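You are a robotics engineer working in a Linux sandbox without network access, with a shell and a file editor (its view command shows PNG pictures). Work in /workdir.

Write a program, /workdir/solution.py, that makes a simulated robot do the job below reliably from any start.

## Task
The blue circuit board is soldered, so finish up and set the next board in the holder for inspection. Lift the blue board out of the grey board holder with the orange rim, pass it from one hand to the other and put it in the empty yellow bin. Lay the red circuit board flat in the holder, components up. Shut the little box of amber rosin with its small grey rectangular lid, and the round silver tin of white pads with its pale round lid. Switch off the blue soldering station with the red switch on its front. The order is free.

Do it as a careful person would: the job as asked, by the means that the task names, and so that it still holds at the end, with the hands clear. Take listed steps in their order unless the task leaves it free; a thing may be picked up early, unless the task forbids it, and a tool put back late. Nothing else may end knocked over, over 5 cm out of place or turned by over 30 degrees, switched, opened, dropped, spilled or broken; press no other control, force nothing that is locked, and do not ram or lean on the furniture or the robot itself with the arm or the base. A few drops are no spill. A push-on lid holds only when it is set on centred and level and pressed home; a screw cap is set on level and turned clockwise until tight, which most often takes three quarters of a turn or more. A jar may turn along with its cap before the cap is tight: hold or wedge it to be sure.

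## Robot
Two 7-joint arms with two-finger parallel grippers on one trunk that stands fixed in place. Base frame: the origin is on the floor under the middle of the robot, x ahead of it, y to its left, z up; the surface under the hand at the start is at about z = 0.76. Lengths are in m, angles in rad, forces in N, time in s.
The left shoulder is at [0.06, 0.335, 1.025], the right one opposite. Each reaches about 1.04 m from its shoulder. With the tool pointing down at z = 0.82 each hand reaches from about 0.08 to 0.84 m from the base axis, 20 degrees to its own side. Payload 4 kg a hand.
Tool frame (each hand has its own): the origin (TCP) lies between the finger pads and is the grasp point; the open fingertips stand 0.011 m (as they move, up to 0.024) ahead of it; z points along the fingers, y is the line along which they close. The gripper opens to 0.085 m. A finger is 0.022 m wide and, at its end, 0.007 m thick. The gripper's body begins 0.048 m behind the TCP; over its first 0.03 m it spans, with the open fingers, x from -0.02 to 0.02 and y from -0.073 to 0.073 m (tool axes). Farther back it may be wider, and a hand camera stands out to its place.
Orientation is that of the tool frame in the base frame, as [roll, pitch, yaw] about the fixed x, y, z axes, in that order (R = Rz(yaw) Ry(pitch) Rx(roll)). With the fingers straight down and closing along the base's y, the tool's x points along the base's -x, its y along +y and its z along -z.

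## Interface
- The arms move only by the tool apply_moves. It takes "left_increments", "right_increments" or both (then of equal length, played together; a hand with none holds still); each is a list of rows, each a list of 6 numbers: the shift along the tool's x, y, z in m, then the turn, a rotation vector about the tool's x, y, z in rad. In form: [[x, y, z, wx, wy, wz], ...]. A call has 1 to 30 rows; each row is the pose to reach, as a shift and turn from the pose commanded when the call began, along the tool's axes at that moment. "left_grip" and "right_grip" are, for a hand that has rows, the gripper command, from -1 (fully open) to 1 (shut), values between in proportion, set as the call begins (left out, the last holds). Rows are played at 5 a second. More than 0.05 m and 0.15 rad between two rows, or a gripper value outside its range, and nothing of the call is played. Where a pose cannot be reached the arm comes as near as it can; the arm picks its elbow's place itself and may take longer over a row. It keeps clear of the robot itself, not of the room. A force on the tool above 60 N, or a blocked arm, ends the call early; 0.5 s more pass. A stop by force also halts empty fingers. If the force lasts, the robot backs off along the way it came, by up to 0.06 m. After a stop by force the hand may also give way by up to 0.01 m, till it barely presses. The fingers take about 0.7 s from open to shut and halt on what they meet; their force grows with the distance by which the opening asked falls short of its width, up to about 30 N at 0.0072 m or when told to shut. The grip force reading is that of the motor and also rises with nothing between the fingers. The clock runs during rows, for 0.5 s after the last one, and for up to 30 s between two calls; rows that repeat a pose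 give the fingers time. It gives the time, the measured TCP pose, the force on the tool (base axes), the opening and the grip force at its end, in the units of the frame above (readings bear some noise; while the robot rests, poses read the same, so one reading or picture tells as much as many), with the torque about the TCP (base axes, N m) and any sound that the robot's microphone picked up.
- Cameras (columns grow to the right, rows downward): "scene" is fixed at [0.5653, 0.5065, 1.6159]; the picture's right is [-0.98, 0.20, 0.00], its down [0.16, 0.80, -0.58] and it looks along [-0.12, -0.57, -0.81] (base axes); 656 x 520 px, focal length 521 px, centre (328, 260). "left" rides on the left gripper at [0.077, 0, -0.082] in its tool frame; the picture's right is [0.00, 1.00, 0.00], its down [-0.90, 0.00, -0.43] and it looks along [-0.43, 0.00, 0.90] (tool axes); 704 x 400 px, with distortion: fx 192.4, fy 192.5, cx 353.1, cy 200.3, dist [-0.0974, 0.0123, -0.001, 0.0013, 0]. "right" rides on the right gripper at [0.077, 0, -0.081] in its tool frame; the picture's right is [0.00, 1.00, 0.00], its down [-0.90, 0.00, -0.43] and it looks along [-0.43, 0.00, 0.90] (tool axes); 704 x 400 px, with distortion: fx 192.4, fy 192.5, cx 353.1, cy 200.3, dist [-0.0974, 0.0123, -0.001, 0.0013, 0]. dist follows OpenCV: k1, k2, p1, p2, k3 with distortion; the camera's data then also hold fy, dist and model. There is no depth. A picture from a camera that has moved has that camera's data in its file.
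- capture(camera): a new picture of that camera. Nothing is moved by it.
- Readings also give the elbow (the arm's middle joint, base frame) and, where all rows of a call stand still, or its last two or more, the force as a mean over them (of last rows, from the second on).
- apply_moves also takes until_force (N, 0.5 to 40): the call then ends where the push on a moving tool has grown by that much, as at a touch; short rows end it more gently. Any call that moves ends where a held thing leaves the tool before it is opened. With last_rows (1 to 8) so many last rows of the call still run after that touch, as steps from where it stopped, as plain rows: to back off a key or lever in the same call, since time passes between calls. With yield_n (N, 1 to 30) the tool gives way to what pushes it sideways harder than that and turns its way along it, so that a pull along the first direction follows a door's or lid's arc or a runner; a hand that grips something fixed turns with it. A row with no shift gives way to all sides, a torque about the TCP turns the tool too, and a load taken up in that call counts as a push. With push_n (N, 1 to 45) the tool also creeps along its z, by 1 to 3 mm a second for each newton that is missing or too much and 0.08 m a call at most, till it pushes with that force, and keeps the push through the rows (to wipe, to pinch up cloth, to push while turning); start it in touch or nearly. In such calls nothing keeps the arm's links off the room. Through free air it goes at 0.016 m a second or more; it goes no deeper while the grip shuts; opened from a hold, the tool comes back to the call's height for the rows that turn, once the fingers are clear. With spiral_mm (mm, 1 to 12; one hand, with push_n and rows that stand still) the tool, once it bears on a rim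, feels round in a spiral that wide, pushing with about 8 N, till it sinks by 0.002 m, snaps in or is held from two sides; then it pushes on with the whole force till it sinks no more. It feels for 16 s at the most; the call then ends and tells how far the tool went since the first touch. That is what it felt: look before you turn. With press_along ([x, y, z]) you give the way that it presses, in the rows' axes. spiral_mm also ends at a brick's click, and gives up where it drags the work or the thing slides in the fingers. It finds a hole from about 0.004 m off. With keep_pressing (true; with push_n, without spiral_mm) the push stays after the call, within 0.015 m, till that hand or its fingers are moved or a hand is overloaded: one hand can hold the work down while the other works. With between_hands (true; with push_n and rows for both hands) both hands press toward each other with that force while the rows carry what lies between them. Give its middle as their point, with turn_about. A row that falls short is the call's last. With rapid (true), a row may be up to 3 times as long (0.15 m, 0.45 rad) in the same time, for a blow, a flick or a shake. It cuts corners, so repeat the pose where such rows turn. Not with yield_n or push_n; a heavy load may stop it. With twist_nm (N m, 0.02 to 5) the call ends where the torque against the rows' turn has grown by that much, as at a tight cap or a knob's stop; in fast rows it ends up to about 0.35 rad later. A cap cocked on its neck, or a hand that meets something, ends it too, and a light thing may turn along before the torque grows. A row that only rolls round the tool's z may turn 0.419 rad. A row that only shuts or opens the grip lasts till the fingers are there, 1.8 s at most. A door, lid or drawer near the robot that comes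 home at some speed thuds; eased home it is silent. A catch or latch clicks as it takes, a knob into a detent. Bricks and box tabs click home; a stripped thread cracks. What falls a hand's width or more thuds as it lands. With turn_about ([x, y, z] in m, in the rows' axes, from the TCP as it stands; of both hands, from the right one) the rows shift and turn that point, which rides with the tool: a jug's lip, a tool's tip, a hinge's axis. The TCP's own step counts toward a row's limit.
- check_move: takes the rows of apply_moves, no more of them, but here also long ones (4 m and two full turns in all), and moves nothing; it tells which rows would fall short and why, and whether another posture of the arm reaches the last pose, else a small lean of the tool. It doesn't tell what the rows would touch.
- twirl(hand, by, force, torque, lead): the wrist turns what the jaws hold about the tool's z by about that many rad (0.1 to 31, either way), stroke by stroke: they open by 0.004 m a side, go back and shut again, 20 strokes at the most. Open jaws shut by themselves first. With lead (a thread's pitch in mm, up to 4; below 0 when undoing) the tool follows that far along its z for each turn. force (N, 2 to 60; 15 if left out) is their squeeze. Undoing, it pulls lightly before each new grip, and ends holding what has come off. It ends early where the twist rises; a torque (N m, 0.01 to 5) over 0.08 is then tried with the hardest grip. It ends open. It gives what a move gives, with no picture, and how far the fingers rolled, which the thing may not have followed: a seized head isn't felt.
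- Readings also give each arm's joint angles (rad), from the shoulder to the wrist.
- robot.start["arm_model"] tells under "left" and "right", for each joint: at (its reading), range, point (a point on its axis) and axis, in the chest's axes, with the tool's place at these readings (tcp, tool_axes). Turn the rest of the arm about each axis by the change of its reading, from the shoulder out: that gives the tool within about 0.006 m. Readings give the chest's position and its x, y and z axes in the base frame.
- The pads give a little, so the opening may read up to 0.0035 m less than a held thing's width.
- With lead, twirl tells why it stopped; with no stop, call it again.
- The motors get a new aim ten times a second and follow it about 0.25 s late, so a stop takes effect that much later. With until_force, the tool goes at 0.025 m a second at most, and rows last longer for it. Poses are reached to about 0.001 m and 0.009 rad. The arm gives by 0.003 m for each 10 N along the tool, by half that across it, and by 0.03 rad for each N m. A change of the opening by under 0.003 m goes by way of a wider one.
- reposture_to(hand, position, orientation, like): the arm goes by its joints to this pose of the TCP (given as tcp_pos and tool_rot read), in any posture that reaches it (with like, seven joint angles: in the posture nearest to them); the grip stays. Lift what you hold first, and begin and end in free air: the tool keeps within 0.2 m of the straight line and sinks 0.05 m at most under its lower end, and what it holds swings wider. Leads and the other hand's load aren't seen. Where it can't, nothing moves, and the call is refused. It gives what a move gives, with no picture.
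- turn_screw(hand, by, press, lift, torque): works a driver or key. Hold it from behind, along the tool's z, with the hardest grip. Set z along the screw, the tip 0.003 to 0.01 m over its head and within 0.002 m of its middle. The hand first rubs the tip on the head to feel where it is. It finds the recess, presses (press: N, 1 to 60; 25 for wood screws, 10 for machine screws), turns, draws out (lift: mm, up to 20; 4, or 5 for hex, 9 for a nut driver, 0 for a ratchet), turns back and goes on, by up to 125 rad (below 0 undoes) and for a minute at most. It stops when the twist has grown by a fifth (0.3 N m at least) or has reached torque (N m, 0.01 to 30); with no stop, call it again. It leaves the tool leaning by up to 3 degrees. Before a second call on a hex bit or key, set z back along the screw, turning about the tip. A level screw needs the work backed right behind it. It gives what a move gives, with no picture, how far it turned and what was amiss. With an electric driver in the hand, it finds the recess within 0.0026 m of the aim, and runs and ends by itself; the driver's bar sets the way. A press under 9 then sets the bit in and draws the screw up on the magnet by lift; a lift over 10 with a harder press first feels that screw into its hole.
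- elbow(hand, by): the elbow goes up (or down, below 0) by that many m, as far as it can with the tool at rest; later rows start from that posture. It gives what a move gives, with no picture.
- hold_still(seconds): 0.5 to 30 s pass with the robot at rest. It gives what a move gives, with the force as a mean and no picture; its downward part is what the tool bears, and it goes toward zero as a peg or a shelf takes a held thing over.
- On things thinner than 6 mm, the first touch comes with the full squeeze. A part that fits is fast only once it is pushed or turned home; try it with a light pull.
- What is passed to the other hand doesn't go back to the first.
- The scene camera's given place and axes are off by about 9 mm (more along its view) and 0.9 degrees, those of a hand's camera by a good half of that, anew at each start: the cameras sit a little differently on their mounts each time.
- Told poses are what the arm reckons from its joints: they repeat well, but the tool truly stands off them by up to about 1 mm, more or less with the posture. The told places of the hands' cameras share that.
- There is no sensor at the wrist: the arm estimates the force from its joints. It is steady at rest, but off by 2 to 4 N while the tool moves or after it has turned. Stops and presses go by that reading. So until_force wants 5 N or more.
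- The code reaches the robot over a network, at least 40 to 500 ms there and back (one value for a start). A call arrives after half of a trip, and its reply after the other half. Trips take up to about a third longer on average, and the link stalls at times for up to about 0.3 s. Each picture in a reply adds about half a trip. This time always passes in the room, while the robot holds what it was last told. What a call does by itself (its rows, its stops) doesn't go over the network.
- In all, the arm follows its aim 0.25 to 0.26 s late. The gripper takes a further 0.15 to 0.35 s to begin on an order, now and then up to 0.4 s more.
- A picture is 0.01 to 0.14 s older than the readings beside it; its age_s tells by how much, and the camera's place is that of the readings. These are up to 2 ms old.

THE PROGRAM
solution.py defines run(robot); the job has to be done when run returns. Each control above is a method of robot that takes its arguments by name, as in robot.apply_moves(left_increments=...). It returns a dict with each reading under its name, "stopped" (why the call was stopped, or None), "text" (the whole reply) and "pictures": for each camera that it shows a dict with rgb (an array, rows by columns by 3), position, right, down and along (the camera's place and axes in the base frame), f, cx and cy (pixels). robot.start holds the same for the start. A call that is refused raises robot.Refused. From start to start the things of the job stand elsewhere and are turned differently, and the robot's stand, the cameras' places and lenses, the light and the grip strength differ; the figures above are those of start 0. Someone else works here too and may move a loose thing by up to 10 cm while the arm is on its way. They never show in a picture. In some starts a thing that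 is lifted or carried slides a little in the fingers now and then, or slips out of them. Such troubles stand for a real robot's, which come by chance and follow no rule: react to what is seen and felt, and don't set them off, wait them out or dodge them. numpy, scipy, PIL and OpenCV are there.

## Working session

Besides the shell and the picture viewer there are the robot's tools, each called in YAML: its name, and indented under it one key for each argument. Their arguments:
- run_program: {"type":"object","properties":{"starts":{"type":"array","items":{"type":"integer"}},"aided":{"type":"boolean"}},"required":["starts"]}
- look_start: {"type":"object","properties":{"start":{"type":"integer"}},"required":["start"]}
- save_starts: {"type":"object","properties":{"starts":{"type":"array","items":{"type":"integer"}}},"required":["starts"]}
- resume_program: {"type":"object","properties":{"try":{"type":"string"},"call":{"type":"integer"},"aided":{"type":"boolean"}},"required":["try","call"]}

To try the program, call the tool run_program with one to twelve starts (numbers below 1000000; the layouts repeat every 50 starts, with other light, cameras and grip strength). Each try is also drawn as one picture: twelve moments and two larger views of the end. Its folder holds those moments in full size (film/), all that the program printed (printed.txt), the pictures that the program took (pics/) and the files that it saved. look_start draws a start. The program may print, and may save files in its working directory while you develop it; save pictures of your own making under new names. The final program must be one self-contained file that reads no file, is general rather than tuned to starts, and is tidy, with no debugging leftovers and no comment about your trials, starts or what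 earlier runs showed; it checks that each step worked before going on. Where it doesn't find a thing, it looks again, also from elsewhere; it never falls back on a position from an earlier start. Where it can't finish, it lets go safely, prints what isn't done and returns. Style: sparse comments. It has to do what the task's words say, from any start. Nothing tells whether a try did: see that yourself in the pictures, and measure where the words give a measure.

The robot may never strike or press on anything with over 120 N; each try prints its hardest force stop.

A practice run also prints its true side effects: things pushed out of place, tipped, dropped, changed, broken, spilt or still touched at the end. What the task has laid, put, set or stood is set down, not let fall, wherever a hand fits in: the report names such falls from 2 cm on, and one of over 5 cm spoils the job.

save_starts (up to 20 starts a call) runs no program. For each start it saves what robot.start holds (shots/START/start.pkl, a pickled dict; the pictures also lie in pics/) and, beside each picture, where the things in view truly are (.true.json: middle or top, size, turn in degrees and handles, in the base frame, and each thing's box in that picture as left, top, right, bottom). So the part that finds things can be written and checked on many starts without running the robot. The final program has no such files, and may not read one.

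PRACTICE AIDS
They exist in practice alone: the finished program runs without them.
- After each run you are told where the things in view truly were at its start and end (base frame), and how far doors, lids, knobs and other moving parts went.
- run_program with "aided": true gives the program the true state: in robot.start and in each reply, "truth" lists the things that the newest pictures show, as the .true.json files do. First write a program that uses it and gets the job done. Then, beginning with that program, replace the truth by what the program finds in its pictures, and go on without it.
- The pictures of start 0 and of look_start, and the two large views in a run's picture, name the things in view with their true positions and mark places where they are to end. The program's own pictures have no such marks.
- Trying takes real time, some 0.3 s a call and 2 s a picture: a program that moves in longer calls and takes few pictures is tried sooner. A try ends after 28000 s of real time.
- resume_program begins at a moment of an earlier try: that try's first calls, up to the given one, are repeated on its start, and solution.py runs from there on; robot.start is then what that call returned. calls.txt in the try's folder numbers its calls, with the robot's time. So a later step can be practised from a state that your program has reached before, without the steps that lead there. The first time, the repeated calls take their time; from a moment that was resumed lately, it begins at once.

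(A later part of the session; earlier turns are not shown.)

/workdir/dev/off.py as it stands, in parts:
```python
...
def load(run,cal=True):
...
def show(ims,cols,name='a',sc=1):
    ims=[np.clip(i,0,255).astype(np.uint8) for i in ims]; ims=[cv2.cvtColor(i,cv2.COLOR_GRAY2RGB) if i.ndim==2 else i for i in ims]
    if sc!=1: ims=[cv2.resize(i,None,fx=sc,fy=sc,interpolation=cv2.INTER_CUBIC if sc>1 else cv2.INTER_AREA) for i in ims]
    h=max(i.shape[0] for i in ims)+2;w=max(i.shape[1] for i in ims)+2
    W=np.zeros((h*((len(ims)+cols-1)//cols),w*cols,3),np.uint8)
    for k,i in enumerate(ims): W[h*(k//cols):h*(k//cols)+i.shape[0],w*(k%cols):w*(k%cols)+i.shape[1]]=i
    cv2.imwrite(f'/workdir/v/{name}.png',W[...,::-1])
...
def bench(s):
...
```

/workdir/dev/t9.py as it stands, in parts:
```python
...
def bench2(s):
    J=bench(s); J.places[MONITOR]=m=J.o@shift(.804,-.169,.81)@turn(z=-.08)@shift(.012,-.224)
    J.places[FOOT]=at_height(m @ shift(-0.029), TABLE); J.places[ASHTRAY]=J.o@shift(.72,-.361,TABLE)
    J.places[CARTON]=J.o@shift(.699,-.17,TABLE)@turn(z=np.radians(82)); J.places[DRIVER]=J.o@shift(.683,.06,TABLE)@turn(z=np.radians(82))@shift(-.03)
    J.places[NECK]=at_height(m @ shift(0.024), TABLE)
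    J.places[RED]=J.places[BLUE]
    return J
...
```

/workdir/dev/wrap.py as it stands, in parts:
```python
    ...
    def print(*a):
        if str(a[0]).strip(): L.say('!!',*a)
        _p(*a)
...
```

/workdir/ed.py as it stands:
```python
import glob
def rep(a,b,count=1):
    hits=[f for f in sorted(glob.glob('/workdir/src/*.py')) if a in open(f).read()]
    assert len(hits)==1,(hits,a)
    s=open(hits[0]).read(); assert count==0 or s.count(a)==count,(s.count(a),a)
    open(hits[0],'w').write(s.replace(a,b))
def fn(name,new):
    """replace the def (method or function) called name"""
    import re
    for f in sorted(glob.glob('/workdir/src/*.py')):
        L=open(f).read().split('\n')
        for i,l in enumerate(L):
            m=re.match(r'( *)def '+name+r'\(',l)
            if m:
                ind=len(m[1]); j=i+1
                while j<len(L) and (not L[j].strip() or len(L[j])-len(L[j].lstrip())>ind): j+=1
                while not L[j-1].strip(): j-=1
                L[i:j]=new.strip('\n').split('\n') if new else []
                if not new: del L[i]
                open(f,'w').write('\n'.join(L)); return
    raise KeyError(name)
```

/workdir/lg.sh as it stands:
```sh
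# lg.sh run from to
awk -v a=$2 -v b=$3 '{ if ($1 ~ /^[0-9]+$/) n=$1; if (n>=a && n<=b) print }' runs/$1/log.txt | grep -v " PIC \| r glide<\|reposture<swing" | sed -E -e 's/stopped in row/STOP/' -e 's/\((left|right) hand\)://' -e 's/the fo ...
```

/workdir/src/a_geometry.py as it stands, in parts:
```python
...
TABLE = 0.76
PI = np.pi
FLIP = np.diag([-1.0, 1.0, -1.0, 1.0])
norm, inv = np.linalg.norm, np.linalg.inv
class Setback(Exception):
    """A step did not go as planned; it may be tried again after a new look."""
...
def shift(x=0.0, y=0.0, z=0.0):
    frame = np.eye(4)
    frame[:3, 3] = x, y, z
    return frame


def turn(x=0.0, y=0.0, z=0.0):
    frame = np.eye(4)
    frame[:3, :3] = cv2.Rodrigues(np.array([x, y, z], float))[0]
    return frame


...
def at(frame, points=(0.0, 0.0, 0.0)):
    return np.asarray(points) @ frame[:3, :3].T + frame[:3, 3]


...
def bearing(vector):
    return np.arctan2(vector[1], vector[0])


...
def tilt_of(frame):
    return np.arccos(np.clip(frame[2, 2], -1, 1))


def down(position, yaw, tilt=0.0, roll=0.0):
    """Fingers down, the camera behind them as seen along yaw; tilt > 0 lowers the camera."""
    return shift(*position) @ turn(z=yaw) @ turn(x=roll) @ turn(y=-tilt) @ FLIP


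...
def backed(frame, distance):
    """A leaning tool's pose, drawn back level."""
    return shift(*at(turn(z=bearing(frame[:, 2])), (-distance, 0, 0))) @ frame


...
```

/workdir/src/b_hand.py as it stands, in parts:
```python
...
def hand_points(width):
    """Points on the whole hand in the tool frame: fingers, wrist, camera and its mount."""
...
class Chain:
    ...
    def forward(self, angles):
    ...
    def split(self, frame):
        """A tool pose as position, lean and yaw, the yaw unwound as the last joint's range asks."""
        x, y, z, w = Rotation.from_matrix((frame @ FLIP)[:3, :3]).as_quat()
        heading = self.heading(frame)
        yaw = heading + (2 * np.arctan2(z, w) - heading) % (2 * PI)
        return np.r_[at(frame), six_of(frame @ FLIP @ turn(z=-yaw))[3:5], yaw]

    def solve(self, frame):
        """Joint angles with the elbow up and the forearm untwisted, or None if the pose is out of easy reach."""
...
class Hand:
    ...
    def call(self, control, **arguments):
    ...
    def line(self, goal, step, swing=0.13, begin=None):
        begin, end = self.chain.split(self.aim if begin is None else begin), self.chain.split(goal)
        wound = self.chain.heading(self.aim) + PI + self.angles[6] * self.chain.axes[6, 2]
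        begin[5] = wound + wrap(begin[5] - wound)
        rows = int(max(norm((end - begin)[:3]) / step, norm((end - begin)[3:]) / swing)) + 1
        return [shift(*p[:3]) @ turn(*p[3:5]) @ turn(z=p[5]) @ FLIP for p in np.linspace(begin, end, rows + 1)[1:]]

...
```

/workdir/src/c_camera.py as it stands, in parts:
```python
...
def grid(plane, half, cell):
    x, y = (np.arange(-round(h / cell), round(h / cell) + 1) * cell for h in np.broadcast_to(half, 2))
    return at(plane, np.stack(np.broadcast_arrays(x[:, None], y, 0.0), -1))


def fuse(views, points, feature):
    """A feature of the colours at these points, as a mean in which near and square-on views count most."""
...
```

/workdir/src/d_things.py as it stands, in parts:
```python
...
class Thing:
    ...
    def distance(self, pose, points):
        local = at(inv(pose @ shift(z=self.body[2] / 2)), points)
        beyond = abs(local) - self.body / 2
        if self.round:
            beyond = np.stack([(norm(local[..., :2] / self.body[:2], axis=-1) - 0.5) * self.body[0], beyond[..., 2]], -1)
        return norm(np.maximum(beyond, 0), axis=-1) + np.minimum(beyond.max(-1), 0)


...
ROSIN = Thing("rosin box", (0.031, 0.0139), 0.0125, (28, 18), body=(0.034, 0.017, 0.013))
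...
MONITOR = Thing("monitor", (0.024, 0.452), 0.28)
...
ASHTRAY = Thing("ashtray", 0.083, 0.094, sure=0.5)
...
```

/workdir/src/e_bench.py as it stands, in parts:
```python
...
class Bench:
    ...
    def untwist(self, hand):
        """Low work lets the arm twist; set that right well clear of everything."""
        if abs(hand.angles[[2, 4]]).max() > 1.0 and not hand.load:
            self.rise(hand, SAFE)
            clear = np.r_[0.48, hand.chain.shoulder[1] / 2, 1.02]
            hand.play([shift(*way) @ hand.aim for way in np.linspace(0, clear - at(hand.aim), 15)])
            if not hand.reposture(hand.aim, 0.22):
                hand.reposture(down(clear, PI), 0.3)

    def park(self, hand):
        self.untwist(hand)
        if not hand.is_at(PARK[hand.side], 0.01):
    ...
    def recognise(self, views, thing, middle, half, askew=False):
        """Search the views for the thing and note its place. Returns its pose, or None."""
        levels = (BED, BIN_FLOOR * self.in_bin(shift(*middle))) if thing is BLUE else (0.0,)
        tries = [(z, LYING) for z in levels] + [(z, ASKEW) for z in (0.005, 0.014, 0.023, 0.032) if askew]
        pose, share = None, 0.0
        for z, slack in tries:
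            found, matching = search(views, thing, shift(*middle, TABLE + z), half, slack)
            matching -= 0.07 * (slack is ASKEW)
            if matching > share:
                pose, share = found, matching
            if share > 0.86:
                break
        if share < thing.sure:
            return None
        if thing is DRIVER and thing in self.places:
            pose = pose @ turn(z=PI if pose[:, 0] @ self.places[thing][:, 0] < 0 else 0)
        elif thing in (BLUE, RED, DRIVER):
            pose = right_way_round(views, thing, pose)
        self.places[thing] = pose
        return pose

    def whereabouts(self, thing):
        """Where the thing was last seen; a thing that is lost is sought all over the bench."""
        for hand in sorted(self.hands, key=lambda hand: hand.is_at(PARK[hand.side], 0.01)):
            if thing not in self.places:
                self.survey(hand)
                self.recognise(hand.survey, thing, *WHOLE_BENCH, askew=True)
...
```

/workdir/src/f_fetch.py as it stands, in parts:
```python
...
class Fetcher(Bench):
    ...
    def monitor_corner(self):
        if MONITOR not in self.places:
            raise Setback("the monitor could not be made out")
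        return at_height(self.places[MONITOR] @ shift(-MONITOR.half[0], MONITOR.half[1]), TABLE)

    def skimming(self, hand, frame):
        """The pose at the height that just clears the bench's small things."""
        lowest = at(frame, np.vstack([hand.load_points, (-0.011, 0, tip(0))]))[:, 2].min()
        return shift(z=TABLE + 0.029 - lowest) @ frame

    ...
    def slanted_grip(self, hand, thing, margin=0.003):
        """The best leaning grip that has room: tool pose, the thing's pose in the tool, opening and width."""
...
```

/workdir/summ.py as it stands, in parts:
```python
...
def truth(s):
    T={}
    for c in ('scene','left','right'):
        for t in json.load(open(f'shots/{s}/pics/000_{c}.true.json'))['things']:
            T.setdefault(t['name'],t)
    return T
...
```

```bash
cd /workdir && cat summ.py; python3 - <<'EOF'
from summ import truth
import numpy as np
N={}
for s in range(40):
    T=truth(s); o=np.array(T['board holder bed']['top'][:2])-[0.58,0.07]
    for k,t in T.items():
        if 'centre' in t and k not in N and ' key' not in k: N[k]=((np.array(t['centre'])-[*o,0]).round(3),t.get('size'),t.get('yaw'))
import pickle,glob
S=pickle.load(open('runs/029_start9/shots.pkl','rb'))
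T=S[20]['truth']; o=np.array([-.05,.05])
for T in (S[20]['truth'],S[-1]['truth']):
  for k,t in T.items():
    if 'centre' in t and k not in N and ' key' not in k: N[k]=((np.array(t['centre'])-[*o,0]).round(3),t.get('size'),t.get('yaw'))
for k,v in N.items(): print(k,*v)
EOF
```

```text
import json,glob,sys,pickle
import numpy as np
def truth(s):
    T={}
    for c in ('scene','left','right'):
        for t in json.load(open(f'shots/{s}/pics/000_{c}.true.json'))['things']:
            T.setdefault(t['name'],t)
    return T
if __name__=='__main__':
    S=sorted(int(p.split('/')[1]) for p in glob.glob('shots/*'))
    A={s:truth(s) for s in S}
    names=sorted({n for s in S for n in A[s]})
    for n in names:
        print(n)
        for s in S:
            t=A[s].get(n)
            if t: print('  ',s,{k:v for k,v in t.items() if k not in('name','box','corners','moves')}.values())
    for s in S:
        st=pickle.load(open(f'shots/{s}/start.pkl','rb'))
        print(s,st['left_tcp_pos'],st['right_tcp_pos'],st['chest position'],st['chest axes'][0],st['pictures']['scene']['position'],st['pictures']['scene']['along'],st['pictures']['left']['f'],st['pictures']['right']['f'])
blue power board [0.58  0.07  0.779] [0.076, 0.046, 0.011] -90.0
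yellow parts bin [0.324 0.282 0.79 ] [0.125, 0.18, 0.06] 0.0
salvaged circuit board [ 0.366 -0.043  0.765] [0.069, 0.052, 0.011] 174.0
rosin box [ 0.562 -0.375  0.766] [0.034, 0.017, 0.013] 11.0
alcohol pad tin [0.448 0.087 0.771] [0.06, 0.06, 0.023] 40.0
soldering station switch [0.743 0.084 0.803] None None
laptop fan wheel [ 0.349 -0.254  0.785] None None
battery lock slider [ 0.309 -0.231  0.791] None None
card reader [ 0.526 -0.19   0.764] [0.038, 0.014, 0.008] 77.0
drive caddy [ 0.466 -0.294  0.785] [0.123, 0.071, 0.011] -96.0
dust brush [0.524 0.008 0.765] [0.137, 0.022, 0.01] 90.0
alcohol tin lid [0.32  0.07  0.761] [0.063, 0.063, 0.003] -90.0
board holder [0.58 0.07 0.77] [0.11, 0.08, 0.02] -90.0
rosin box lid [ 0.59  -0.28   0.762] [0.034, 0.017, 0.004] -90.0
iron cord [0.62  0.195 0.771] None None
memory module [ 0.354 -0.391  0.786] [0.068, 0.03, 0.003] -96.0
laptop [ 0.383 -0.384  0.78 ] [0.376, 0.238, 0.022] -96.0
ashtray collar [ 0.72  -0.361  0.847] [0.083, 0.083, 0.013] -102.0
laptop lid [ 0.384 -0.384  0.764] None None
solder reel [0.45  0.464 0.793] [0.078, 0.051, 0.066] -90.0
rechargeable cell [0.578 0.281 0.767] [0.014, 0.05, 0.014] -113.0
soldering iron [0.706 0.24  0.803] [0.015, 0.178, 0.015] -90.0
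screw carton lid [ 0.699 -0.17   0.777] [0.062, 0.048, 0.002] -98.0
hard drive [0.568 0.396 0.764] [0.1, 0.07, 0.009] -11.0
brass wool [0.69  0.313 0.779] None None
brass wool tip cleaner [0.69  0.313 0.773] [0.064, 0.062, 0.026] -90.0
cell charger [0.68  0.39  0.776] [0.072, 0.1, 0.032] -90.0
iron stand [0.7   0.24  0.786] [0.064, 0.15, 0.052] -90.0
monitor panel [ 0.796 -0.393  0.95 ] None None
small screw carton [ 0.699 -0.17   0.768] [0.06, 0.046, 0.016] -98.0
paste spreader [0.66  0.13  0.764] [0.1, 0.018, 0.008] -82.0
iron heat dial [0.733 0.124 0.8  ] None None
mouse main button [ 0.542 -0.499  0.779] None None
mouse wheel [ 0.554 -0.503  0.776] None None
mouse menu button [ 0.567 -0.504  0.779] None None
computer mouse [ 0.549 -0.528  0.774] [0.095, 0.058, 0.028] -102.0
blue memory bundle [ 0.556 -0.638  0.785] [0.134, 0.032, 0.019] -114.0
cross screwdriver [0.683 0.06  0.768] [0.144, 0.018, 0.016] 82.0
solid state drive [ 0.785 -0.088  0.763] [0.1, 0.07, 0.007] -6.0
paste pot lid [0.75  0.005 0.78 ] [0.047, 0.047, 0.003] -90.0
thermal paste pot [0.75  0.005 0.769] [0.044, 0.044, 0.019] -90.0
caddy screw [ 0.442 -0.232  0.79 ] None None
cup ashtray [ 0.72  -0.361  0.805] [0.075, 0.073, 0.07] -102.0
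data cable plug [ 0.667 -0.375  0.763] [0.02, 0.007, 0.006] 87.0
monitor [ 0.769 -0.39   0.855] [0.214, 0.162, 0.19] -95.0
cut data cable [ 0.678 -0.495  0.763] None None
stylus [ 0.642 -0.502  0.764] [0.11, 0.009, 0.008] -116.0
soldering station [0.81  0.12  0.807] [0.11, 0.13, 0.095] -90.0
heat sink [0.84  0.    0.776] [0.07, 0.07, 0.032] -80.0
phone battery [ 0.937 -0.139  0.775] [0.061, 0.043, 0.005] -97.0
stubby nut driver [ 0.95  -0.171  0.769] [0.073, 0.018, 0.018] -90.0
wire scrap [ 0.729 -0.36   0.775] [0.018, 0.005, 0.002] -80.0
```

View /workdir/runs/029_start21/film.png

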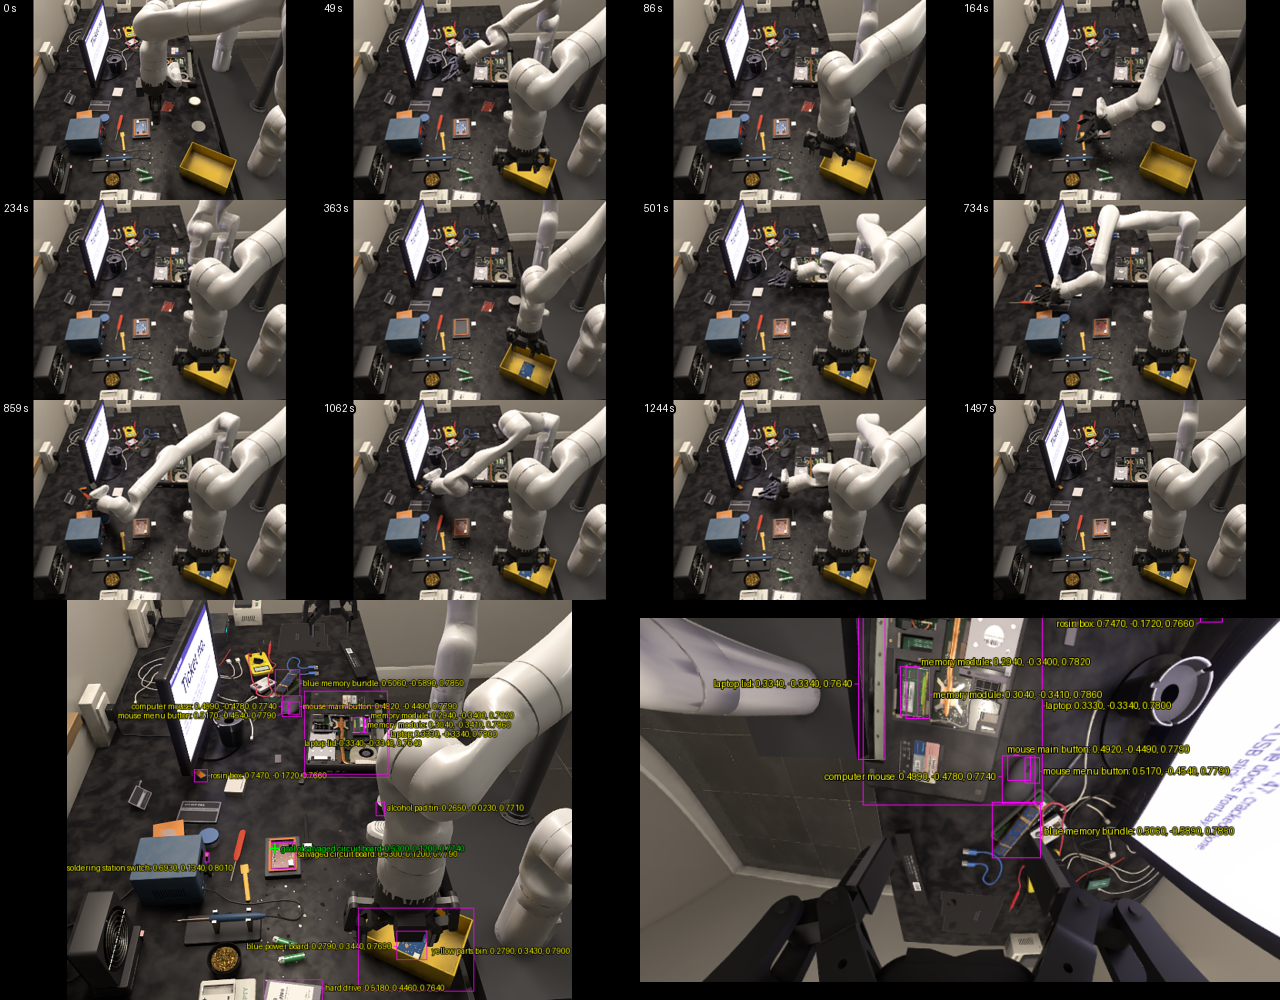

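```bash
cd /workdir && cat > dev/t12.py <<'EOF'
exec(open('/workdir/dev/off.py').read())
ims=[]
for r,o in (('029_start21',(-.05,.05)),('029_start5',(.05,.05)),('029_start38',(0,.1))):
    V=[v for v in load('runs/'+r) if 'survey' in v.who]
    P=grid(shift(.6+o[0],.05+o[1],TABLE+0.006),(0.13,0.15),0.0005)[::-1,::-1]
    im=np.stack([fuse(V,P,lambda c:c[...,k]) for k in range(3)],-1)
    ims.append(255*(np.nan_to_num(im)/255)**0.6)
show(ims,3)
EOF
python3 dev/t12.py; sh lg.sh 029_start21 465 505 200
```

```text
  ## rec rosin box 746.5 -171.3 760.0 yaw 128.2 tilt 0.0 ERR -0.5 0.7 0.5 yaw -1.8 tt 0 shares [1.0, 0.38, 0.34]
468 962s r move<glide<lay_down 621.8 35.1 794.4 | -1.15 1.44 F 0.9 1.1 -1.9 w 17.9 q -0.1 1.2 -0.4 1.5 1.8 -0.8 -0.6
469 966s r feel<land<lay_down 622.5 35.6 781.2 | -1.16 1.43 F 1.0 -0.8 2.0 w 17.9 q -0.1 1.2 -0.4 1.5 1.8 -0.8 -0.5 STOP 14  touch
470 967s r grip<let_go<lay_down 622.6 35.6 781.4 | -1.15 1.44 F 0.3 -0.1 1.0 w 28.9 q -0.1 1.2 -0.4 1.5 1.8 -0.8 -0.5
471 969s r let_go<lay_down<return_driver 622.4 35.3 810.8 | -1.15 1.43 F -0.9 -1.0 -0.4 w 28.9 q -0.1 1.2 -0.4 1.5 1.8 -0.8 -0.6
472 970s r rise<untwist<travel 621.5 35.2 890.4 | -1.15 1.43 F 0.2 0.6 3.3 w 28.9 q -0.1 1.0 -0.4 1.5 1.8 -0.8 -0.8
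473 974s r untwist<travel<glide 479.1 -166.3 1021.3 | -1.15 1.43 F 0.3 -0.2 -0.3 w 28.9 q -0.5 0.5 -0.3 2.0 2.0 -1.2 -0.7
474 976s r move<swing<travel 507.8 -146.3 1002.7 | -2.90 -0.89 1.00 F -0.8 -0.3 1.3 w 28.9 q -0.3 0.4 -0.2 1.9 2.1 -1.0 -1.2
475 978s r move<swing<travel 536.0 -126.5 983.3 | -2.88 -0.65 0.70 F -0.4 0.6 0.5 w 28.9 q -0.0 0.4 -0.1 1.9 2.3 -0.7 -1.8
476 980s r move<swing<travel 564.1 -106.2 965.0 | -2.98 -0.50 0.43 F -1.8 1.2 1.0 w 28.9 q 0.4 0.4 0.1 1.8 2.6 -0.6 -2.5
477 982s r move<swing<travel 592.2 -86.2 946.2 | -3.10 -0.45 0.15 F -1.8 1.2 2.9 w 28.9 q 1.0 0.5 0.7 1.7 2.7 -0.6 -3.0
478 983s r move<swing<travel 620.5 -66.1 927.6 | 3.05 -0.54 -0.14 F -2.7 -0.3 3.0 w 28.9 q 1.3 1.2 1.7 1.5 1.9 -1.2 -3.1
479 985s r move<swing<travel 623.0 -64.9 925.0 | 3.06 -0.55 -0.17 F -1.5 0.2 0.7 w 28.9 q 1.3 1.4 1.9 1.5 1.7 -1.4 -3.1 right hand out of reach, approached as far as the arm can: row 1 (row 1: joint 7
480 986s r move<swing<travel 623.6 -64.3 924.8 | 3.05 -0.55 -0.17 F -1.5 -0.1 1.9 w 28.9 q 1.3 1.5 2.1 1.5 1.7 -1.5 -3.1 right hand out of reach, approached as far as the arm can: row 1 (row 1: joint 
!! shut the rosin box: the right hand did not arrive (out of reach)
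481 987s r grip<peer<shut_rosin 623.5 -64.2 924.6 | 3.05 -0.55 -0.17 F -1.4 0.5 1.8 w 17.7 q 1.3 1.5 2.1 1.5 1.7 -1.5 -3.1
482 991s r untwist<travel<glide 480.2 -168.4 1019.6 | 3.05 -0.55 -0.17 F -0.3 2.4 1.1 w 17.7 q 1.5 1.3 2.3 1.9 1.9 -1.6 -2.6
483 993s r move<swing<travel 525.0 -159.5 954.7 | 3.11 -0.85 -0.13 F 0.0 -0.2 2.5 w 17.7 q 1.5 1.6 2.2 2.2 1.5 -1.4 -2.5
484 994s r move<swing<travel 569.2 -150.3 889.8 | -3.13 -1.15 -0.09 F 0.7 -1.3 0.8 w 17.7 q 1.5 2.0 2.0 2.4 0.9 -1.2 -2.6
485 996s r move<travel<glide 569.2 -150.4 808.8 | -3.13 -1.15 -0.08 F 0.6 1.3 -0.3 w 17.7 q 1.6 2.0 1.6 2.3 0.6 -0.9 -2.5
487 1001s r move<glide<peer 599.9 -152.7 808.9 | -3.13 -1.15 -0.08 F -0.8 -0.7 0.5 w 17.7 q 1.6 1.9 1.6 2.3 0.6 -0.9 -2.3
490 1007s r move<glide<peer 616.4 -64.1 809.1 | -3.13 -1.15 -0.08 F -0.3 0.8 1.5 w 17.7 q 1.6 1.7 1.5 2.0 0.7 -0.5 -2.4
  ## rec rosin box 746.9 -171.7 760.0 yaw 128.9 tilt 0.0 ERR -0.1 0.3 0.5 yaw -1.1 tt 0 shares [0.99, 0.33]
493 1015s r move<glide<scoop 685.5 -55.1 812.3 | -0.95 -0.69 F -1.1 -1.6 1.7 w 17.7 q 1.0 1.2 0.5 1.2 0.7 0.9 -2.0
494 1017s r grip<scoop<fetch_rosin 685.5 -55.1 812.3 | -0.95 -0.69 F -1.1 -1.2 1.7 w 35.6 q 1.0 1.2 0.5 1.2 0.7 0.9 -2.0
  ## rec rosin box 746.5 -171.1 760.0 yaw 129.5 tilt 0.0 ERR -0.5 0.9 0.5 yaw -0.5 tt 0 shares [1.0]
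497 1023s r move<glide<scoop 696.0 -119.9 812.3 | -0.95 -0.78 F -0.5 1.0 1.8 w 35.6 q 0.9 1.1 0.5 1.3 0.7 0.8 -2.0
498 1024s r grip<scoop<fetch_rosin 696.0 -119.9 812.3 | -0.95 -0.78 F -0.5 0.8 1.6 w 32.5 q 0.9 1.1 0.5 1.3 0.7 0.8 -2.0
  ## rec rosin box 746.5 -171.2 760.0 yaw 130.1 tilt 0.0 ERR -0.5 0.8 0.5 yaw 0.1 tt 0 shares [1.0, 0.49]
500 1026s r grip<scoop<fetch_rosin 696.0 -119.9 812.3 | -0.95 -0.78 F -0.7 0.7 1.7 w 28.3 q 0.9 1.1 0.5 1.3 0.7 0.8 -2.0
!! shut the rosin box: there is no free way over the bench
501 1028s r grip<peer<shut_rosin 696.0 -119.9 812.3 | -0.95 -0.78 F -0.8 0.6 1.5 w 17.7 q 0.9 1.1 0.5 1.3 0.7 0.8 -2.0
503 1035s r move<glide<peer 599.8 -152.5 808.7 | -3.13 -1.15 -0.09 F 0.3 -1.9 2.2 w 17.7 q 1.6 1.9 1.6 2.3 0.5 -0.9 -2.3
```

View /workdir/v/a.png

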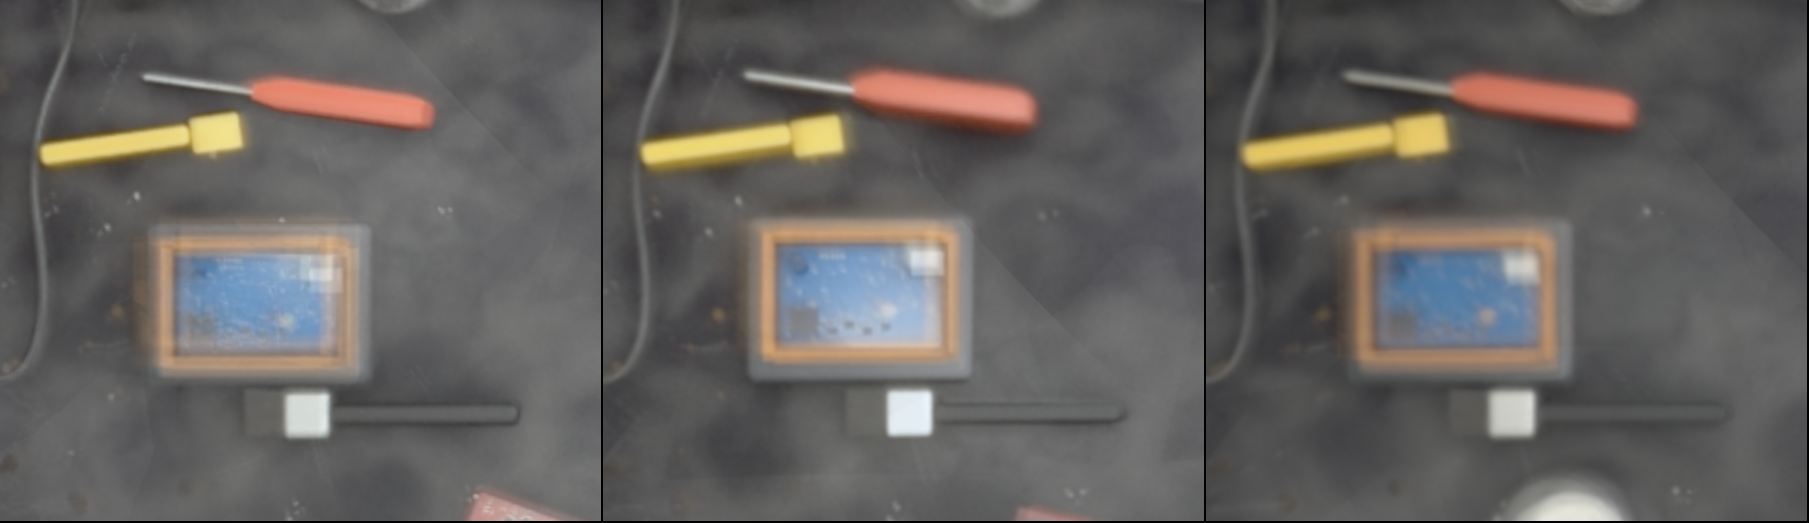

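```bash
cd /workdir && cat dev/t9.py; grep -E '## rec (ashtray|carton)' runs/029_start21/log.txt | cut -c1-100; cat > dev/t13.py <<'EOF'
exec(open('/workdir/dev/off.py').read())
import re
J=bench(21); h=J.right
Q=[]
for f in sorted(glob.glob('runs/02[4-9]*/log.txt')):
    for l in open(f):
        m=re.match(r'\d+ \d+s ([lr]) untwist<.* q ((?:-?\d\.\d ?){7})',l)
        if m: Q.append((f[5:-8],m[1],np.array(m[2].split(),float)))
for f,s,q in Q:
    h=J.right if s=='r' else J.left
    clear = np.r_[0.48, h.chain.shoulder[1] / 2, 1.02]
    out=[]
    for yaw in (PI,):
        u=h.chain.solve(down(clear,yaw))
        F=[h.chain.forward(a)[0] for a in np.linspace(q,u,15)]
        P=np.vstack([at(f,hand_points(.03)) for f in F])
        out.append('minz %.2f x %.2f..%.2f y %.2f..%.2f mon %.2f'%(P[:,2].min(),P[:,0].min(),P[:,0].max(),P[:,1].min(),P[:,1].max(),MONITOR.distance(J.places[MONITOR],P).min()))
    print(f,s,q,*out)
EOF
python3 dev/t13.py
```

```text
exec(open('/workdir/dev/off.py').read())
def bench2(s):
    J=bench(s); J.places[MONITOR]=m=J.o@shift(.804,-.169,.81)@turn(z=-.08)@shift(.012,-.224)
    J.places[FOOT]=at_height(m @ shift(-0.029), TABLE); J.places[ASHTRAY]=J.o@shift(.72,-.361,TABLE)
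    J.places[CARTON]=J.o@shift(.699,-.17,TABLE)@turn(z=np.radians(82)); J.places[DRIVER]=J.o@shift(.683,.06,TABLE)@turn(z=np.radians(82))@shift(-.03)
    J.places[NECK]=at_height(m @ shift(0.024), TABLE)
    J.places[RED]=J.places[BLUE]
    return J
def dry(J,h,f):
    M=J.monitor_corner()
    def play(rows,*a,**k): h.aim=rows[-1]
    h.play=play; h.move=lambda g,*a,**k:play([g])
    st=lambda *p:J.skimming(h,M@down((*p,0),PI,-1.15))
    h.aim=shift(z=.008)@backed(J.places[DRIVER]@inv(h.held),.012); J.glide(h,f[0]); h.aim=f[-1]
    for p in ((-0.15, -0.05), (-0.14, 0.04),(0.02, 0.085), (0.07, 0.085),(-.08,.085)): J.glide(h,st(*p)); assert h.reaches(h.aim),p
    J.glide(h,f[0]); J.glide(h,shift(z=.008)@J.places[DRIVER]@inv(h.held))
if __name__=='__main__':
  for s in (5,12,38,30,9,21):
    J=bench2(s); h=J.right; M=J.monitor_corner(); t=time.time()
    def desc(w): return w and 'head %.0f tilt %.2f open %.0f w %.0f'%(np.degrees(bearing(w[0][:,2])),tilt_of(w[0]@FLIP),w[2]*1000,w[3]*1000)
    if at(inv(M)@J.places[ROSIN])[1]<-float(sys.argv[2]): J.places[ASHTRAY]=M@shift(-.058,-.198-float(sys.argv[1]))
    w=J.slanted_grip(h,ROSIN); d=J.slanted_grip(h,DRIVER)
    print(s,at(inv(M)@J.places[ROSIN]).round(3)[:2],desc(w),'| driver',d is not None,'%.1fs'%(time.time()-t))
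    if not w:
        h.load,h.held=DRIVER,d[1]; h.readings['right_width']=.018
        for k in range(10):
            t=time.time()
            try: f=J.stroke(h)
            except Setback as e: print('   ',e); break
            dry(J,h,f)
            tp=at(f[1]@h.held,DRIVER_TIP); ax=(f[0]@h.held)[:3,0]; over=(tp-at(J.places[ROSIN]))@ax
            J.places[ROSIN]=shift(*at(f[3]-f[1])+at(J.places[ROSIN]))@turn(z=bearing(ax)); w=J.slanted_grip(h,ROSIN,.006)
            print('    yaw %.0f over %.0f slant %.2f ->'%(np.degrees(bearing(ax)+.08),over*1000,-(f[1]@h.held)[2,0]),at(inv(M)@J.places[ROSIN]).round(3)[:2],'tip',at(inv(M)@f[2]@h.held,DRIVER_TIP).round(3)[:2],desc(w),'%.1fs'%(time.time()-t))
            if w: break
  ## rec carton 649.0 -119.7 760.0 yaw 81.9 tilt 0.0  shares [1.0, 0.33, 0.69, 0.67, 0.18]
  ## rec ashtray 669.6 -310.4 759.9 yaw -9.4 tilt 0.0  shares [0.94, 0.2, 0.25, 0.22, 0.17]
  ## rec ashtray 669.8 -310.7 759.7 yaw -10.1 tilt 0.0  shares [0.91, 0.33, 0.36, 0.12, 0.3]
  ## rec ashtray 672.9 -386.8 759.7 yaw -10.0 tilt 0.0  shares [0.89, 0.15, 0.18, 0.23, 0.31]
  ## rec ashtray 672.7 -386.7 760.0 yaw -10.5 tilt 0.0  shares [0.89, 0.44, 0.18, 0.32, 0.2]
  ## rec ashtray 669.8 -309.8 759.6 yaw -10.2 tilt 0.0  shares [0.91, 0.36, 0.37, 0.15, 0.08]
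027_start11 l [ 2.7 -0.7  1.7  1.5  0.7  1.5  2.1] minz 1.00 x 0.24..0.58 y 0.05..0.30 mon 0.32
027_start20 l [ 2.7 -0.7  1.8  1.5  0.7  1.5  2.2] minz 0.99 x 0.25..0.58 y 0.06..0.31 mon 0.32
027_start7 l [ 2.7 -0.8  1.6  1.5  0.8  1.6  2.1] minz 1.00 x 0.23..0.58 y 0.05..0.32 mon 0.32
028_start18 l [ 2.7 -0.8  1.6  1.5  0.8  1.6  2.1] minz 1.00 x 0.23..0.58 y 0.05..0.32 mon 0.32
028_start24 l [-0.3  0.7 -1.3  1.5  0.6  1.5  2.2] minz 0.95 x 0.35..0.58 y 0.04..0.23 mon 0.29
028_start24 r [ 2.   0.5  1.7  2.4  0.5 -0.1 -1. ] minz 0.92 x 0.17..0.59 y -0.26..-0.07 mon 0.16
028_start25 l [-1.   1.  -1.4  1.8  0.   0.9  1.4] minz 0.88 x 0.39..0.59 y 0.10..0.50 mon 0.31
028_start27 l [-0.3  0.6 -1.2  1.5  0.6  1.4  2.3] minz 0.97 x 0.37..0.58 y 0.05..0.24 mon 0.29
028_start28 r [-0.3  0.6 -1.1  1.5  0.5  1.4  2.3] minz 0.96 x 0.37..0.58 y -0.24..-0.06 mon 0.17
028_start29 l [-0.3  0.6 -1.2  1.5  0.6  1.4  2.3] minz 0.97 x 0.37..0.58 y 0.05..0.24 mon 0.29
028_start32 l [-0.3  0.7 -1.3  1.5  0.6  1.5  2.2] minz 0.95 x 0.35..0.58 y 0.04..0.23 mon 0.29
029_start12 l [ 2.7 -0.8  1.6  1.5  0.8  1.6  2. ] minz 1.00 x 0.23..0.58 y 0.06..0.32 mon 0.32
029_start12 r [ 1.9  0.6  1.5  2.5 -0.6 -0.4 -0.3] minz 0.87 x 0.15..0.58 y -0.26..-0.05 mon 0.17
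029_start12 r [-1.   0.9 -1.5  1.9  0.2  0.8  1. ] minz 0.88 x 0.38..0.59 y -0.45..-0.10 mon 0.16
029_start12 r [ 1.1  0.6  1.2  1.5 -0.5  1.4  0.1] minz 0.96 x 0.42..0.60 y -0.24..-0.10 mon 0.15
029_start21 r [ 2.   0.6  1.5  2.5 -0.6 -0.4 -0.2] minz 0.87 x 0.13..0.58 y -0.23..-0.03 mon 0.17
029_start21 r [-0.5  0.5 -0.3  2.   2.  -1.2 -0.7] minz 0.98 x 0.38..0.77 y -0.50..-0.10 mon -0.01
029_start21 r [ 1.5  1.3  2.3  1.9  1.9 -1.6 -2.6] minz 0.95 x 0.26..0.82 y -0.37..-0.04 mon -0.01
029_start21 r [ 1.9  0.6  1.5  2.5 -0.5 -0.4 -0.3] minz 0.87 x 0.15..0.58 y -0.25..-0.05 mon 0.17
029_start21 r [ 1.3  0.2  0.4  2.5 -1.2 -0.8  0.4] minz 0.95 x 0.12..0.58 y -0.23..0.07 mon 0.17
029_start21 r [ 1.8  0.7  1.3  2.   0.4  0.7 -1.7] minz 0.90 x 0.21..0.58 y -0.23..0.05 mon 0.17
029_start30 r [ 1.9  0.6  1.4  2.5 -0.6 -0.4 -0.2] minz 0.86 x 0.14..0.58 y -0.23..-0.03 mon 0.17
029_start30 r [-1.1  1.3 -1.6  1.9  0.4  0.7  1. ] minz 0.81 x 0.40..0.60 y -0.53..-0.10 mon 0.15
029_start34 l [-0.3  0.6 -1.1  1.5  0.5  1.4  2.3] minz 0.96 x 0.37..0.58 y 0.06..0.24 mon 0.29
029_start35 l [ 2.8 -0.6  1.9  1.5  0.6  1.4  2.3] minz 1.00 x 0.26..0.58 y 0.05..0.28 mon 0.31
029_start35 r [ 1.9  0.6  1.4  2.5 -0.7 -0.4 -0.1] minz 0.86 x 0.14..0.58 y -0.24..-0.03 mon 0.17
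029_start38 l [ 1.1  0.6  1.3  1.5 -0.6  1.5 -2.9] minz 0.97 x 0.38..0.59 y 0.10..0.29 mon 0.32
029_start38 r [ 1.9  0.6  1.5  2.5 -0.6 -0.4 -0.2] minz 0.87 x 0.15..0.58 y -0.26..-0.05 mon 0.17
029_start38 r [-1.1  1.4 -1.8  1.9  0.6  0.7  0.8] minz 0.81 x 0.39..0.59 y -0.53..-0.10 mon 0.16
029_start5 r [ 2.   0.6  1.5  2.5 -0.5 -0.4 -0.3] minz 0.87 x 0.13..0.58 y -0.23..-0.04 mon 0.17
029_start5 r [-1.1  1.3 -1.7  1.9  0.4  0.7  1. ] minz 0.83 x 0.39..0.59 y -0.52..-0.10 mon 0.16
029_start9 r [-0.2  0.5 -0.9  1.5  0.4  1.4  2.4] minz 0.98 x 0.36..0.58 y -0.25..-0.06 mon 0.17
029_start9 l [ 2.7 -0.8  1.6  1.5  0.8  1.6  2. ] minz 1.00 x 0.23..0.58 y 0.06..0.32 mon 0.32
029_start9 r [ 1.9  0.6  1.5  2.5 -0.6 -0.4 -0.2] minz 0.87 x 0.15..0.58 y -0.26..-0.05 mon 0.17
029_start9 r [-0.5  0.5 -0.3  2.   2.  -1.2 -0.8] minz 0.98 x 0.38..0.77 y -0.50..-0.10 mon -0.01
029_start9 r [ 2.   0.5  1.7  2.4  0.4 -0.1 -1. ] minz 0.92 x 0.17..0.59 y -0.26..-0.07 mon 0.16
```

```bash
cd /workdir && python3 - <<'EOF'
from ed import *
rep('''        return None


class Hand:''','''        return None

    def unwinding(self, angles, goal):
        """Postures that lead to the goal's usual one while the tool only swivels about the goal's place."""
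        for posture in np.linspace(angles, self.solve(goal), 7)[1:]:
            for _ in range(8):
                tool, points, axes = self.forward(posture)
                step = np.linalg.pinv(np.cross(axes, at(tool) - points).T) @ at(goal - tool)
                posture = np.clip(posture + step, self.low, self.high)
            yield posture


class Hand:''')
fn('reposture','''
    def take_posture(self, goal, angles):
        try:
            stopped = self.call("reposture_to", hand=self.side, position=at(goal).tolist(), like=angles.tolist(),
                                orientation=Rotation.from_matrix(goal[:3, :3]).as_euler("xyz").tolist())["stopped"]
        except Setback:
            return False
        self.aim = self.pose if stopped else goal
        if stopped:
            raise Setback(f"the {self.side} hand was stopped: {stopped}")
        return True

    def reposture(self, goal, stray):
        """Go by the joints to the usual posture, unless the tool would stray too far from the line."""
        angles = self.chain.solve(goal)
        if angles is None or norm(at(self.chain.forward((angles + self.angles) / 2)[0] - (goal + self.pose) / 2)) > stray:
            return False
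        return self.take_posture(goal, angles)
''')
rep('''                hand.reposture(down(clear, PI), 0.3)
''','''                for posture in hand.chain.unwinding(hand.angles, down(clear, PI)):
                    if not hand.take_posture(hand.chain.forward(posture)[0], posture):
                        break
''')
EOF
cat >> dev/t13.py <<'EOF'
print('----')
for f,s,q in Q:
    h=J.right if s=='r' else J.left
    clear = np.r_[0.48, h.chain.shoulder[1] / 2, 1.02]
    W=[q]+list(h.chain.unwinding(q,down(clear,PI)))
    A=np.vstack([np.linspace(a,b,4) for a,b in zip(W,W[1:])])
    F=[h.chain.forward(a) for a in A]
    P=np.vstack([at(f[0],hand_points(.03)) for f in F]); E=np.array([f[1][3] for f in F])
    print(f,s,q,'minz %.2f x %.2f..%.2f y %.2f..%.2f mon %.2f'%(P[:,2].min(),P[:,0].min(),P[:,0].max(),P[:,1].min(),P[:,1].max(),MONITOR.distance(J.places[MONITOR],P).min()),'elbowz %.2f'%E[:,2].min(),'step %.1f'%abs(np.diff(W,axis=0)).max())
EOF
python3 dev/t13.py | sed -n '/----/,$p' | cut -c5- | sort -k2 | uniq -f9
```

```text
start38 l [ 1.1  0.6  1.3  1.5 -0.6  1.5 -2.9] minz 0.99 x 0.38..0.59 y 0.10..0.28 mon 0.32 elbowz 1.37 step 0.4
start11 l [ 2.7 -0.7  1.7  1.5  0.7  1.5  2.1] minz 0.99 x 0.25..0.58 y 0.00..0.30 mon 0.29 elbowz 1.34 step 0.8
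start20 l [ 2.7 -0.7  1.8  1.5  0.7  1.5  2.2] minz 0.99 x 0.25..0.58 y 0.00..0.31 mon 0.29 elbowz 1.34 step 0.8
start12 l [ 2.7 -0.8  1.6  1.5  0.8  1.6  2. ] minz 0.99 x 0.25..0.58 y -0.01..0.30 mon 0.29 elbowz 1.31 step 0.8
start18 l [ 2.7 -0.8  1.6  1.5  0.8  1.6  2.1] minz 0.99 x 0.25..0.58 y -0.01..0.30 mon 0.29 elbowz 1.31 step 0.8
start35 l [ 2.8 -0.6  1.9  1.5  0.6  1.4  2.3] minz 0.99 x 0.26..0.58 y 0.01..0.31 mon 0.29 elbowz 1.36 step 0.8
start34 l [-0.3  0.6 -1.1  1.5  0.5  1.4  2.3] minz 0.98 x 0.37..0.59 y 0.06..0.24 mon 0.29 elbowz 1.38 step 0.4
start27 l [-0.3  0.6 -1.2  1.5  0.6  1.4  2.3] minz 0.99 x 0.37..0.59 y 0.05..0.24 mon 0.29 elbowz 1.38 step 0.4
start24 l [-0.3  0.7 -1.3  1.5  0.6  1.5  2.2] minz 0.98 x 0.35..0.59 y 0.05..0.24 mon 0.29 elbowz 1.35 step 0.4
start25 l [-1.   1.  -1.4  1.8  0.   0.9  1.4] minz 0.98 x 0.40..0.59 y 0.10..0.50 mon 0.31 elbowz 1.26 step 0.3
start12 r [ 1.1  0.6  1.2  1.5 -0.5  1.4  0.1] minz 0.99 x 0.42..0.60 y -0.24..-0.10 mon 0.16 elbowz 1.37 step 0.2
start21 r [ 1.3  0.2  0.4  2.5 -1.2 -0.8  0.4] minz 0.99 x 0.12..0.58 y -0.32..-0.08 mon 0.17 elbowz 1.42 step 0.4
start21 r [ 1.5  1.3  2.3  1.9  1.9 -1.6 -2.6] minz 0.99 x 0.20..0.58 y -0.34..-0.04 mon 0.17 elbowz 1.13 step 0.9
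start21 r [ 1.8  0.7  1.3  2.   0.4  0.7 -1.7] minz 0.99 x 0.21..0.58 y -0.23..0.05 mon 0.17 elbowz 1.34 step 0.3
start30 r [ 1.9  0.6  1.4  2.5 -0.6 -0.4 -0.2] minz 0.98 x 0.14..0.58 y -0.32..-0.09 mon 0.17 elbowz 1.37 step 0.6
start35 r [ 1.9  0.6  1.4  2.5 -0.7 -0.4 -0.1] minz 0.97 x 0.14..0.58 y -0.32..-0.09 mon 0.17 elbowz 1.37 step 0.6
start21 r [ 1.9  0.6  1.5  2.5 -0.5 -0.4 -0.3] minz 0.97 x 0.15..0.58 y -0.32..-0.10 mon 0.17 elbowz 1.37 step 0.5
start38 r [ 1.9  0.6  1.5  2.5 -0.6 -0.4 -0.2] minz 0.97 x 0.15..0.58 y -0.32..-0.10 mon 0.17 elbowz 1.37 step 0.5
start12 r [ 1.9  0.6  1.5  2.5 -0.6 -0.4 -0.3] minz 0.97 x 0.15..0.58 y -0.32..-0.10 mon 0.17 elbowz 1.37 step 0.5
start9 r [ 2.   0.5  1.7  2.4  0.4 -0.1 -1. ] minz 0.99 x 0.17..0.58 y -0.24..-0.09 mon 0.17 elbowz 1.39 step 0.4
start5 r [ 2.   0.6  1.5  2.5 -0.5 -0.4 -0.3] minz 0.97 x 0.13..0.58 y -0.32..-0.08 mon 0.17 elbowz 1.37 step 0.5
start21 r [ 2.   0.6  1.5  2.5 -0.6 -0.4 -0.2] minz 0.97 x 0.13..0.58 y -0.32..-0.09 mon 0.17 elbowz 1.37 step 0.5
start9 r [-0.2  0.5 -0.9  1.5  0.4  1.4  2.4] minz 0.99 x 0.36..0.59 y -0.25..-0.06 mon 0.17 elbowz 1.40 step 0.5
start28 r [-0.3  0.6 -1.1  1.5  0.5  1.4  2.3] minz 0.98 x 0.37..0.59 y -0.24..-0.06 mon 0.17 elbowz 1.38 step 0.4
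start21 r [-0.5  0.5 -0.3  2.   2.  -1.2 -0.7] minz 0.99 x 0.20..0.58 y -0.50..-0.09 mon 0.17 elbowz 1.39 step 0.6
start9 r [-0.5  0.5 -0.3  2.   2.  -1.2 -0.8] minz 0.99 x 0.21..0.58 y -0.50..-0.09 mon 0.17 elbowz 1.39 step 0.6
start12 r [-1.   0.9 -1.5  1.9  0.2  0.8  1. ] minz 0.98 x 0.38..0.59 y -0.45..-0.10 mon 0.17 elbowz 1.29 step 0.3
start30 r [-1.1  1.3 -1.6  1.9  0.4  0.7  1. ] minz 0.97 x 0.40..0.59 y -0.53..-0.10 mon 0.17 elbowz 1.14 step 0.3
start5 r [-1.1  1.3 -1.7  1.9  0.4  0.7  1. ] minz 0.98 x 0.39..0.59 y -0.52..-0.10 mon 0.17 elbowz 1.14 step 0.4
start38 r [-1.1  1.4 -1.8  1.9  0.6  0.7  0.8] minz 0.98 x 0.39..0.59 y -0.53..-0.10 mon 0.17 elbowz 1.10 step 0.4
```

```bash
cd /workdir && python3 - <<'EOF'
from ed import *
rep('''            if not hand.reposture(hand.aim, 0.22):
                for posture in hand.chain.unwinding(hand.angles, down(clear, PI)):
                    if not hand.take_posture(hand.chain.forward(posture)[0], posture):
                        break
''','''            for posture in hand.chain.unwinding(hand.angles, down(clear, PI)):
                if not hand.take_posture(hand.chain.forward(posture)[0], posture):
                    break
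''')
EOF
cat > dev/t14.py <<'EOF'
__name__='x'
exec(open('/workdir/dev/t9.py').read())
J=bench2(21); h=J.right; M=J.monitor_corner(); J.places[ASHTRAY]=shift(.6727,-.3867,TABLE)
J.places[ROSIN]=shift(.7465,-.1712,TABLE)@turn(z=np.radians(130))
print(at(inv(M)@J.places[ROSIN]))
for m in (.006,.003,.002,.001):
    w=J.slanted_grip(h,ROSIN,m)
    if w is None: print(m,None); continue
    f=w[0]; print(m,'head %.0f tilt %.2f open %.0f w %.0f'%(np.degrees(bearing(w[0][:,2])),tilt_of(w[0]@FLIP),w[2]*1000,w[3]*1000))
    hv=shift(z=0.005) @ backed(f, 0.008)
    for n,g in (('grip',f),('hover',hv),('lift',shift(z=.008)@backed(f,.012)),('sk30',J.skimming(h,backed(hv,.03))),('sk60',J.skimming(h,backed(hv,.06)))):
        P=at(g,hand_points(w[2])); D={t.name:(round(t.distance(p,P).min()*1000,1),hand_points(w[2])[t.distance(p,P).argmin()].round(3)) for t,p in J.places.items() if t is not ROSIN and t.distance(p,P).min()<.012}
        print('    ',n,D)
EOF
python3 dev/t14.py
```

```text
[-0.00330447 -0.05463241  0.        ]
0.006 head -21 tilt 0.85 open 45 w 17
     grip {'monitor': (np.float64(6.3), array([ 0.013, -0.045, -0.015]))}
     hover {'monitor': (np.float64(9.5), array([ 0.012, -0.04 , -0.006]))}
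     lift {'monitor': (np.float64(11.4), array([ 0.012, -0.04 , -0.006]))}
     sk30 {}
     sk60 {}
0.003 head -39 tilt 0.95 open 36 w 17
     grip {'monitor': (np.float64(4.7), array([ 0.014, -0.045, -0.022])), 'carton': (np.float64(5.3), array([-0.055,  0.   , -0.075]))}
     hover {'monitor': (np.float64(8.7), array([ 0.013, -0.04 , -0.014])), 'carton': (np.float64(10.3), array([-0.055,  0.   , -0.075]))}
     lift {'monitor': (np.float64(10.3), array([ 0.012, -0.036, -0.005]))}
     sk30 {}
     sk60 {'carton': (np.float64(11.7), array([-0.011,  0.025,  0.023]))}
0.002 head -50 tilt 0.95 open 29 w 17
     grip {'monitor': (np.float64(2.3), array([ 0.014, -0.042, -0.021])), 'carton': (np.float64(5.3), array([-0.055,  0.016, -0.075]))}
     hover {'monitor': (np.float64(2.4), array([ 0.014, -0.042, -0.021])), 'carton': (np.float64(10.4), array([-0.055,  0.016, -0.075]))}
     lift {'monitor': (np.float64(2.8), array([ 0.013, -0.037, -0.013]))}
     sk30 {}
     sk60 {}
0.001 head -50 tilt 0.95 open 29 w 17
     grip {'monitor': (np.float64(2.3), array([ 0.014, -0.042, -0.021])), 'carton': (np.float64(5.3), array([-0.055,  0.016, -0.075]))}
     hover {'monitor': (np.float64(2.4), array([ 0.014, -0.042, -0.021])), 'carton': (np.float64(10.4), array([-0.055,  0.016, -0.075]))}
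     lift {'monitor': (np.float64(2.8), array([ 0.013, -0.037, -0.013]))}
     sk30 {}
     sk60 {}
```

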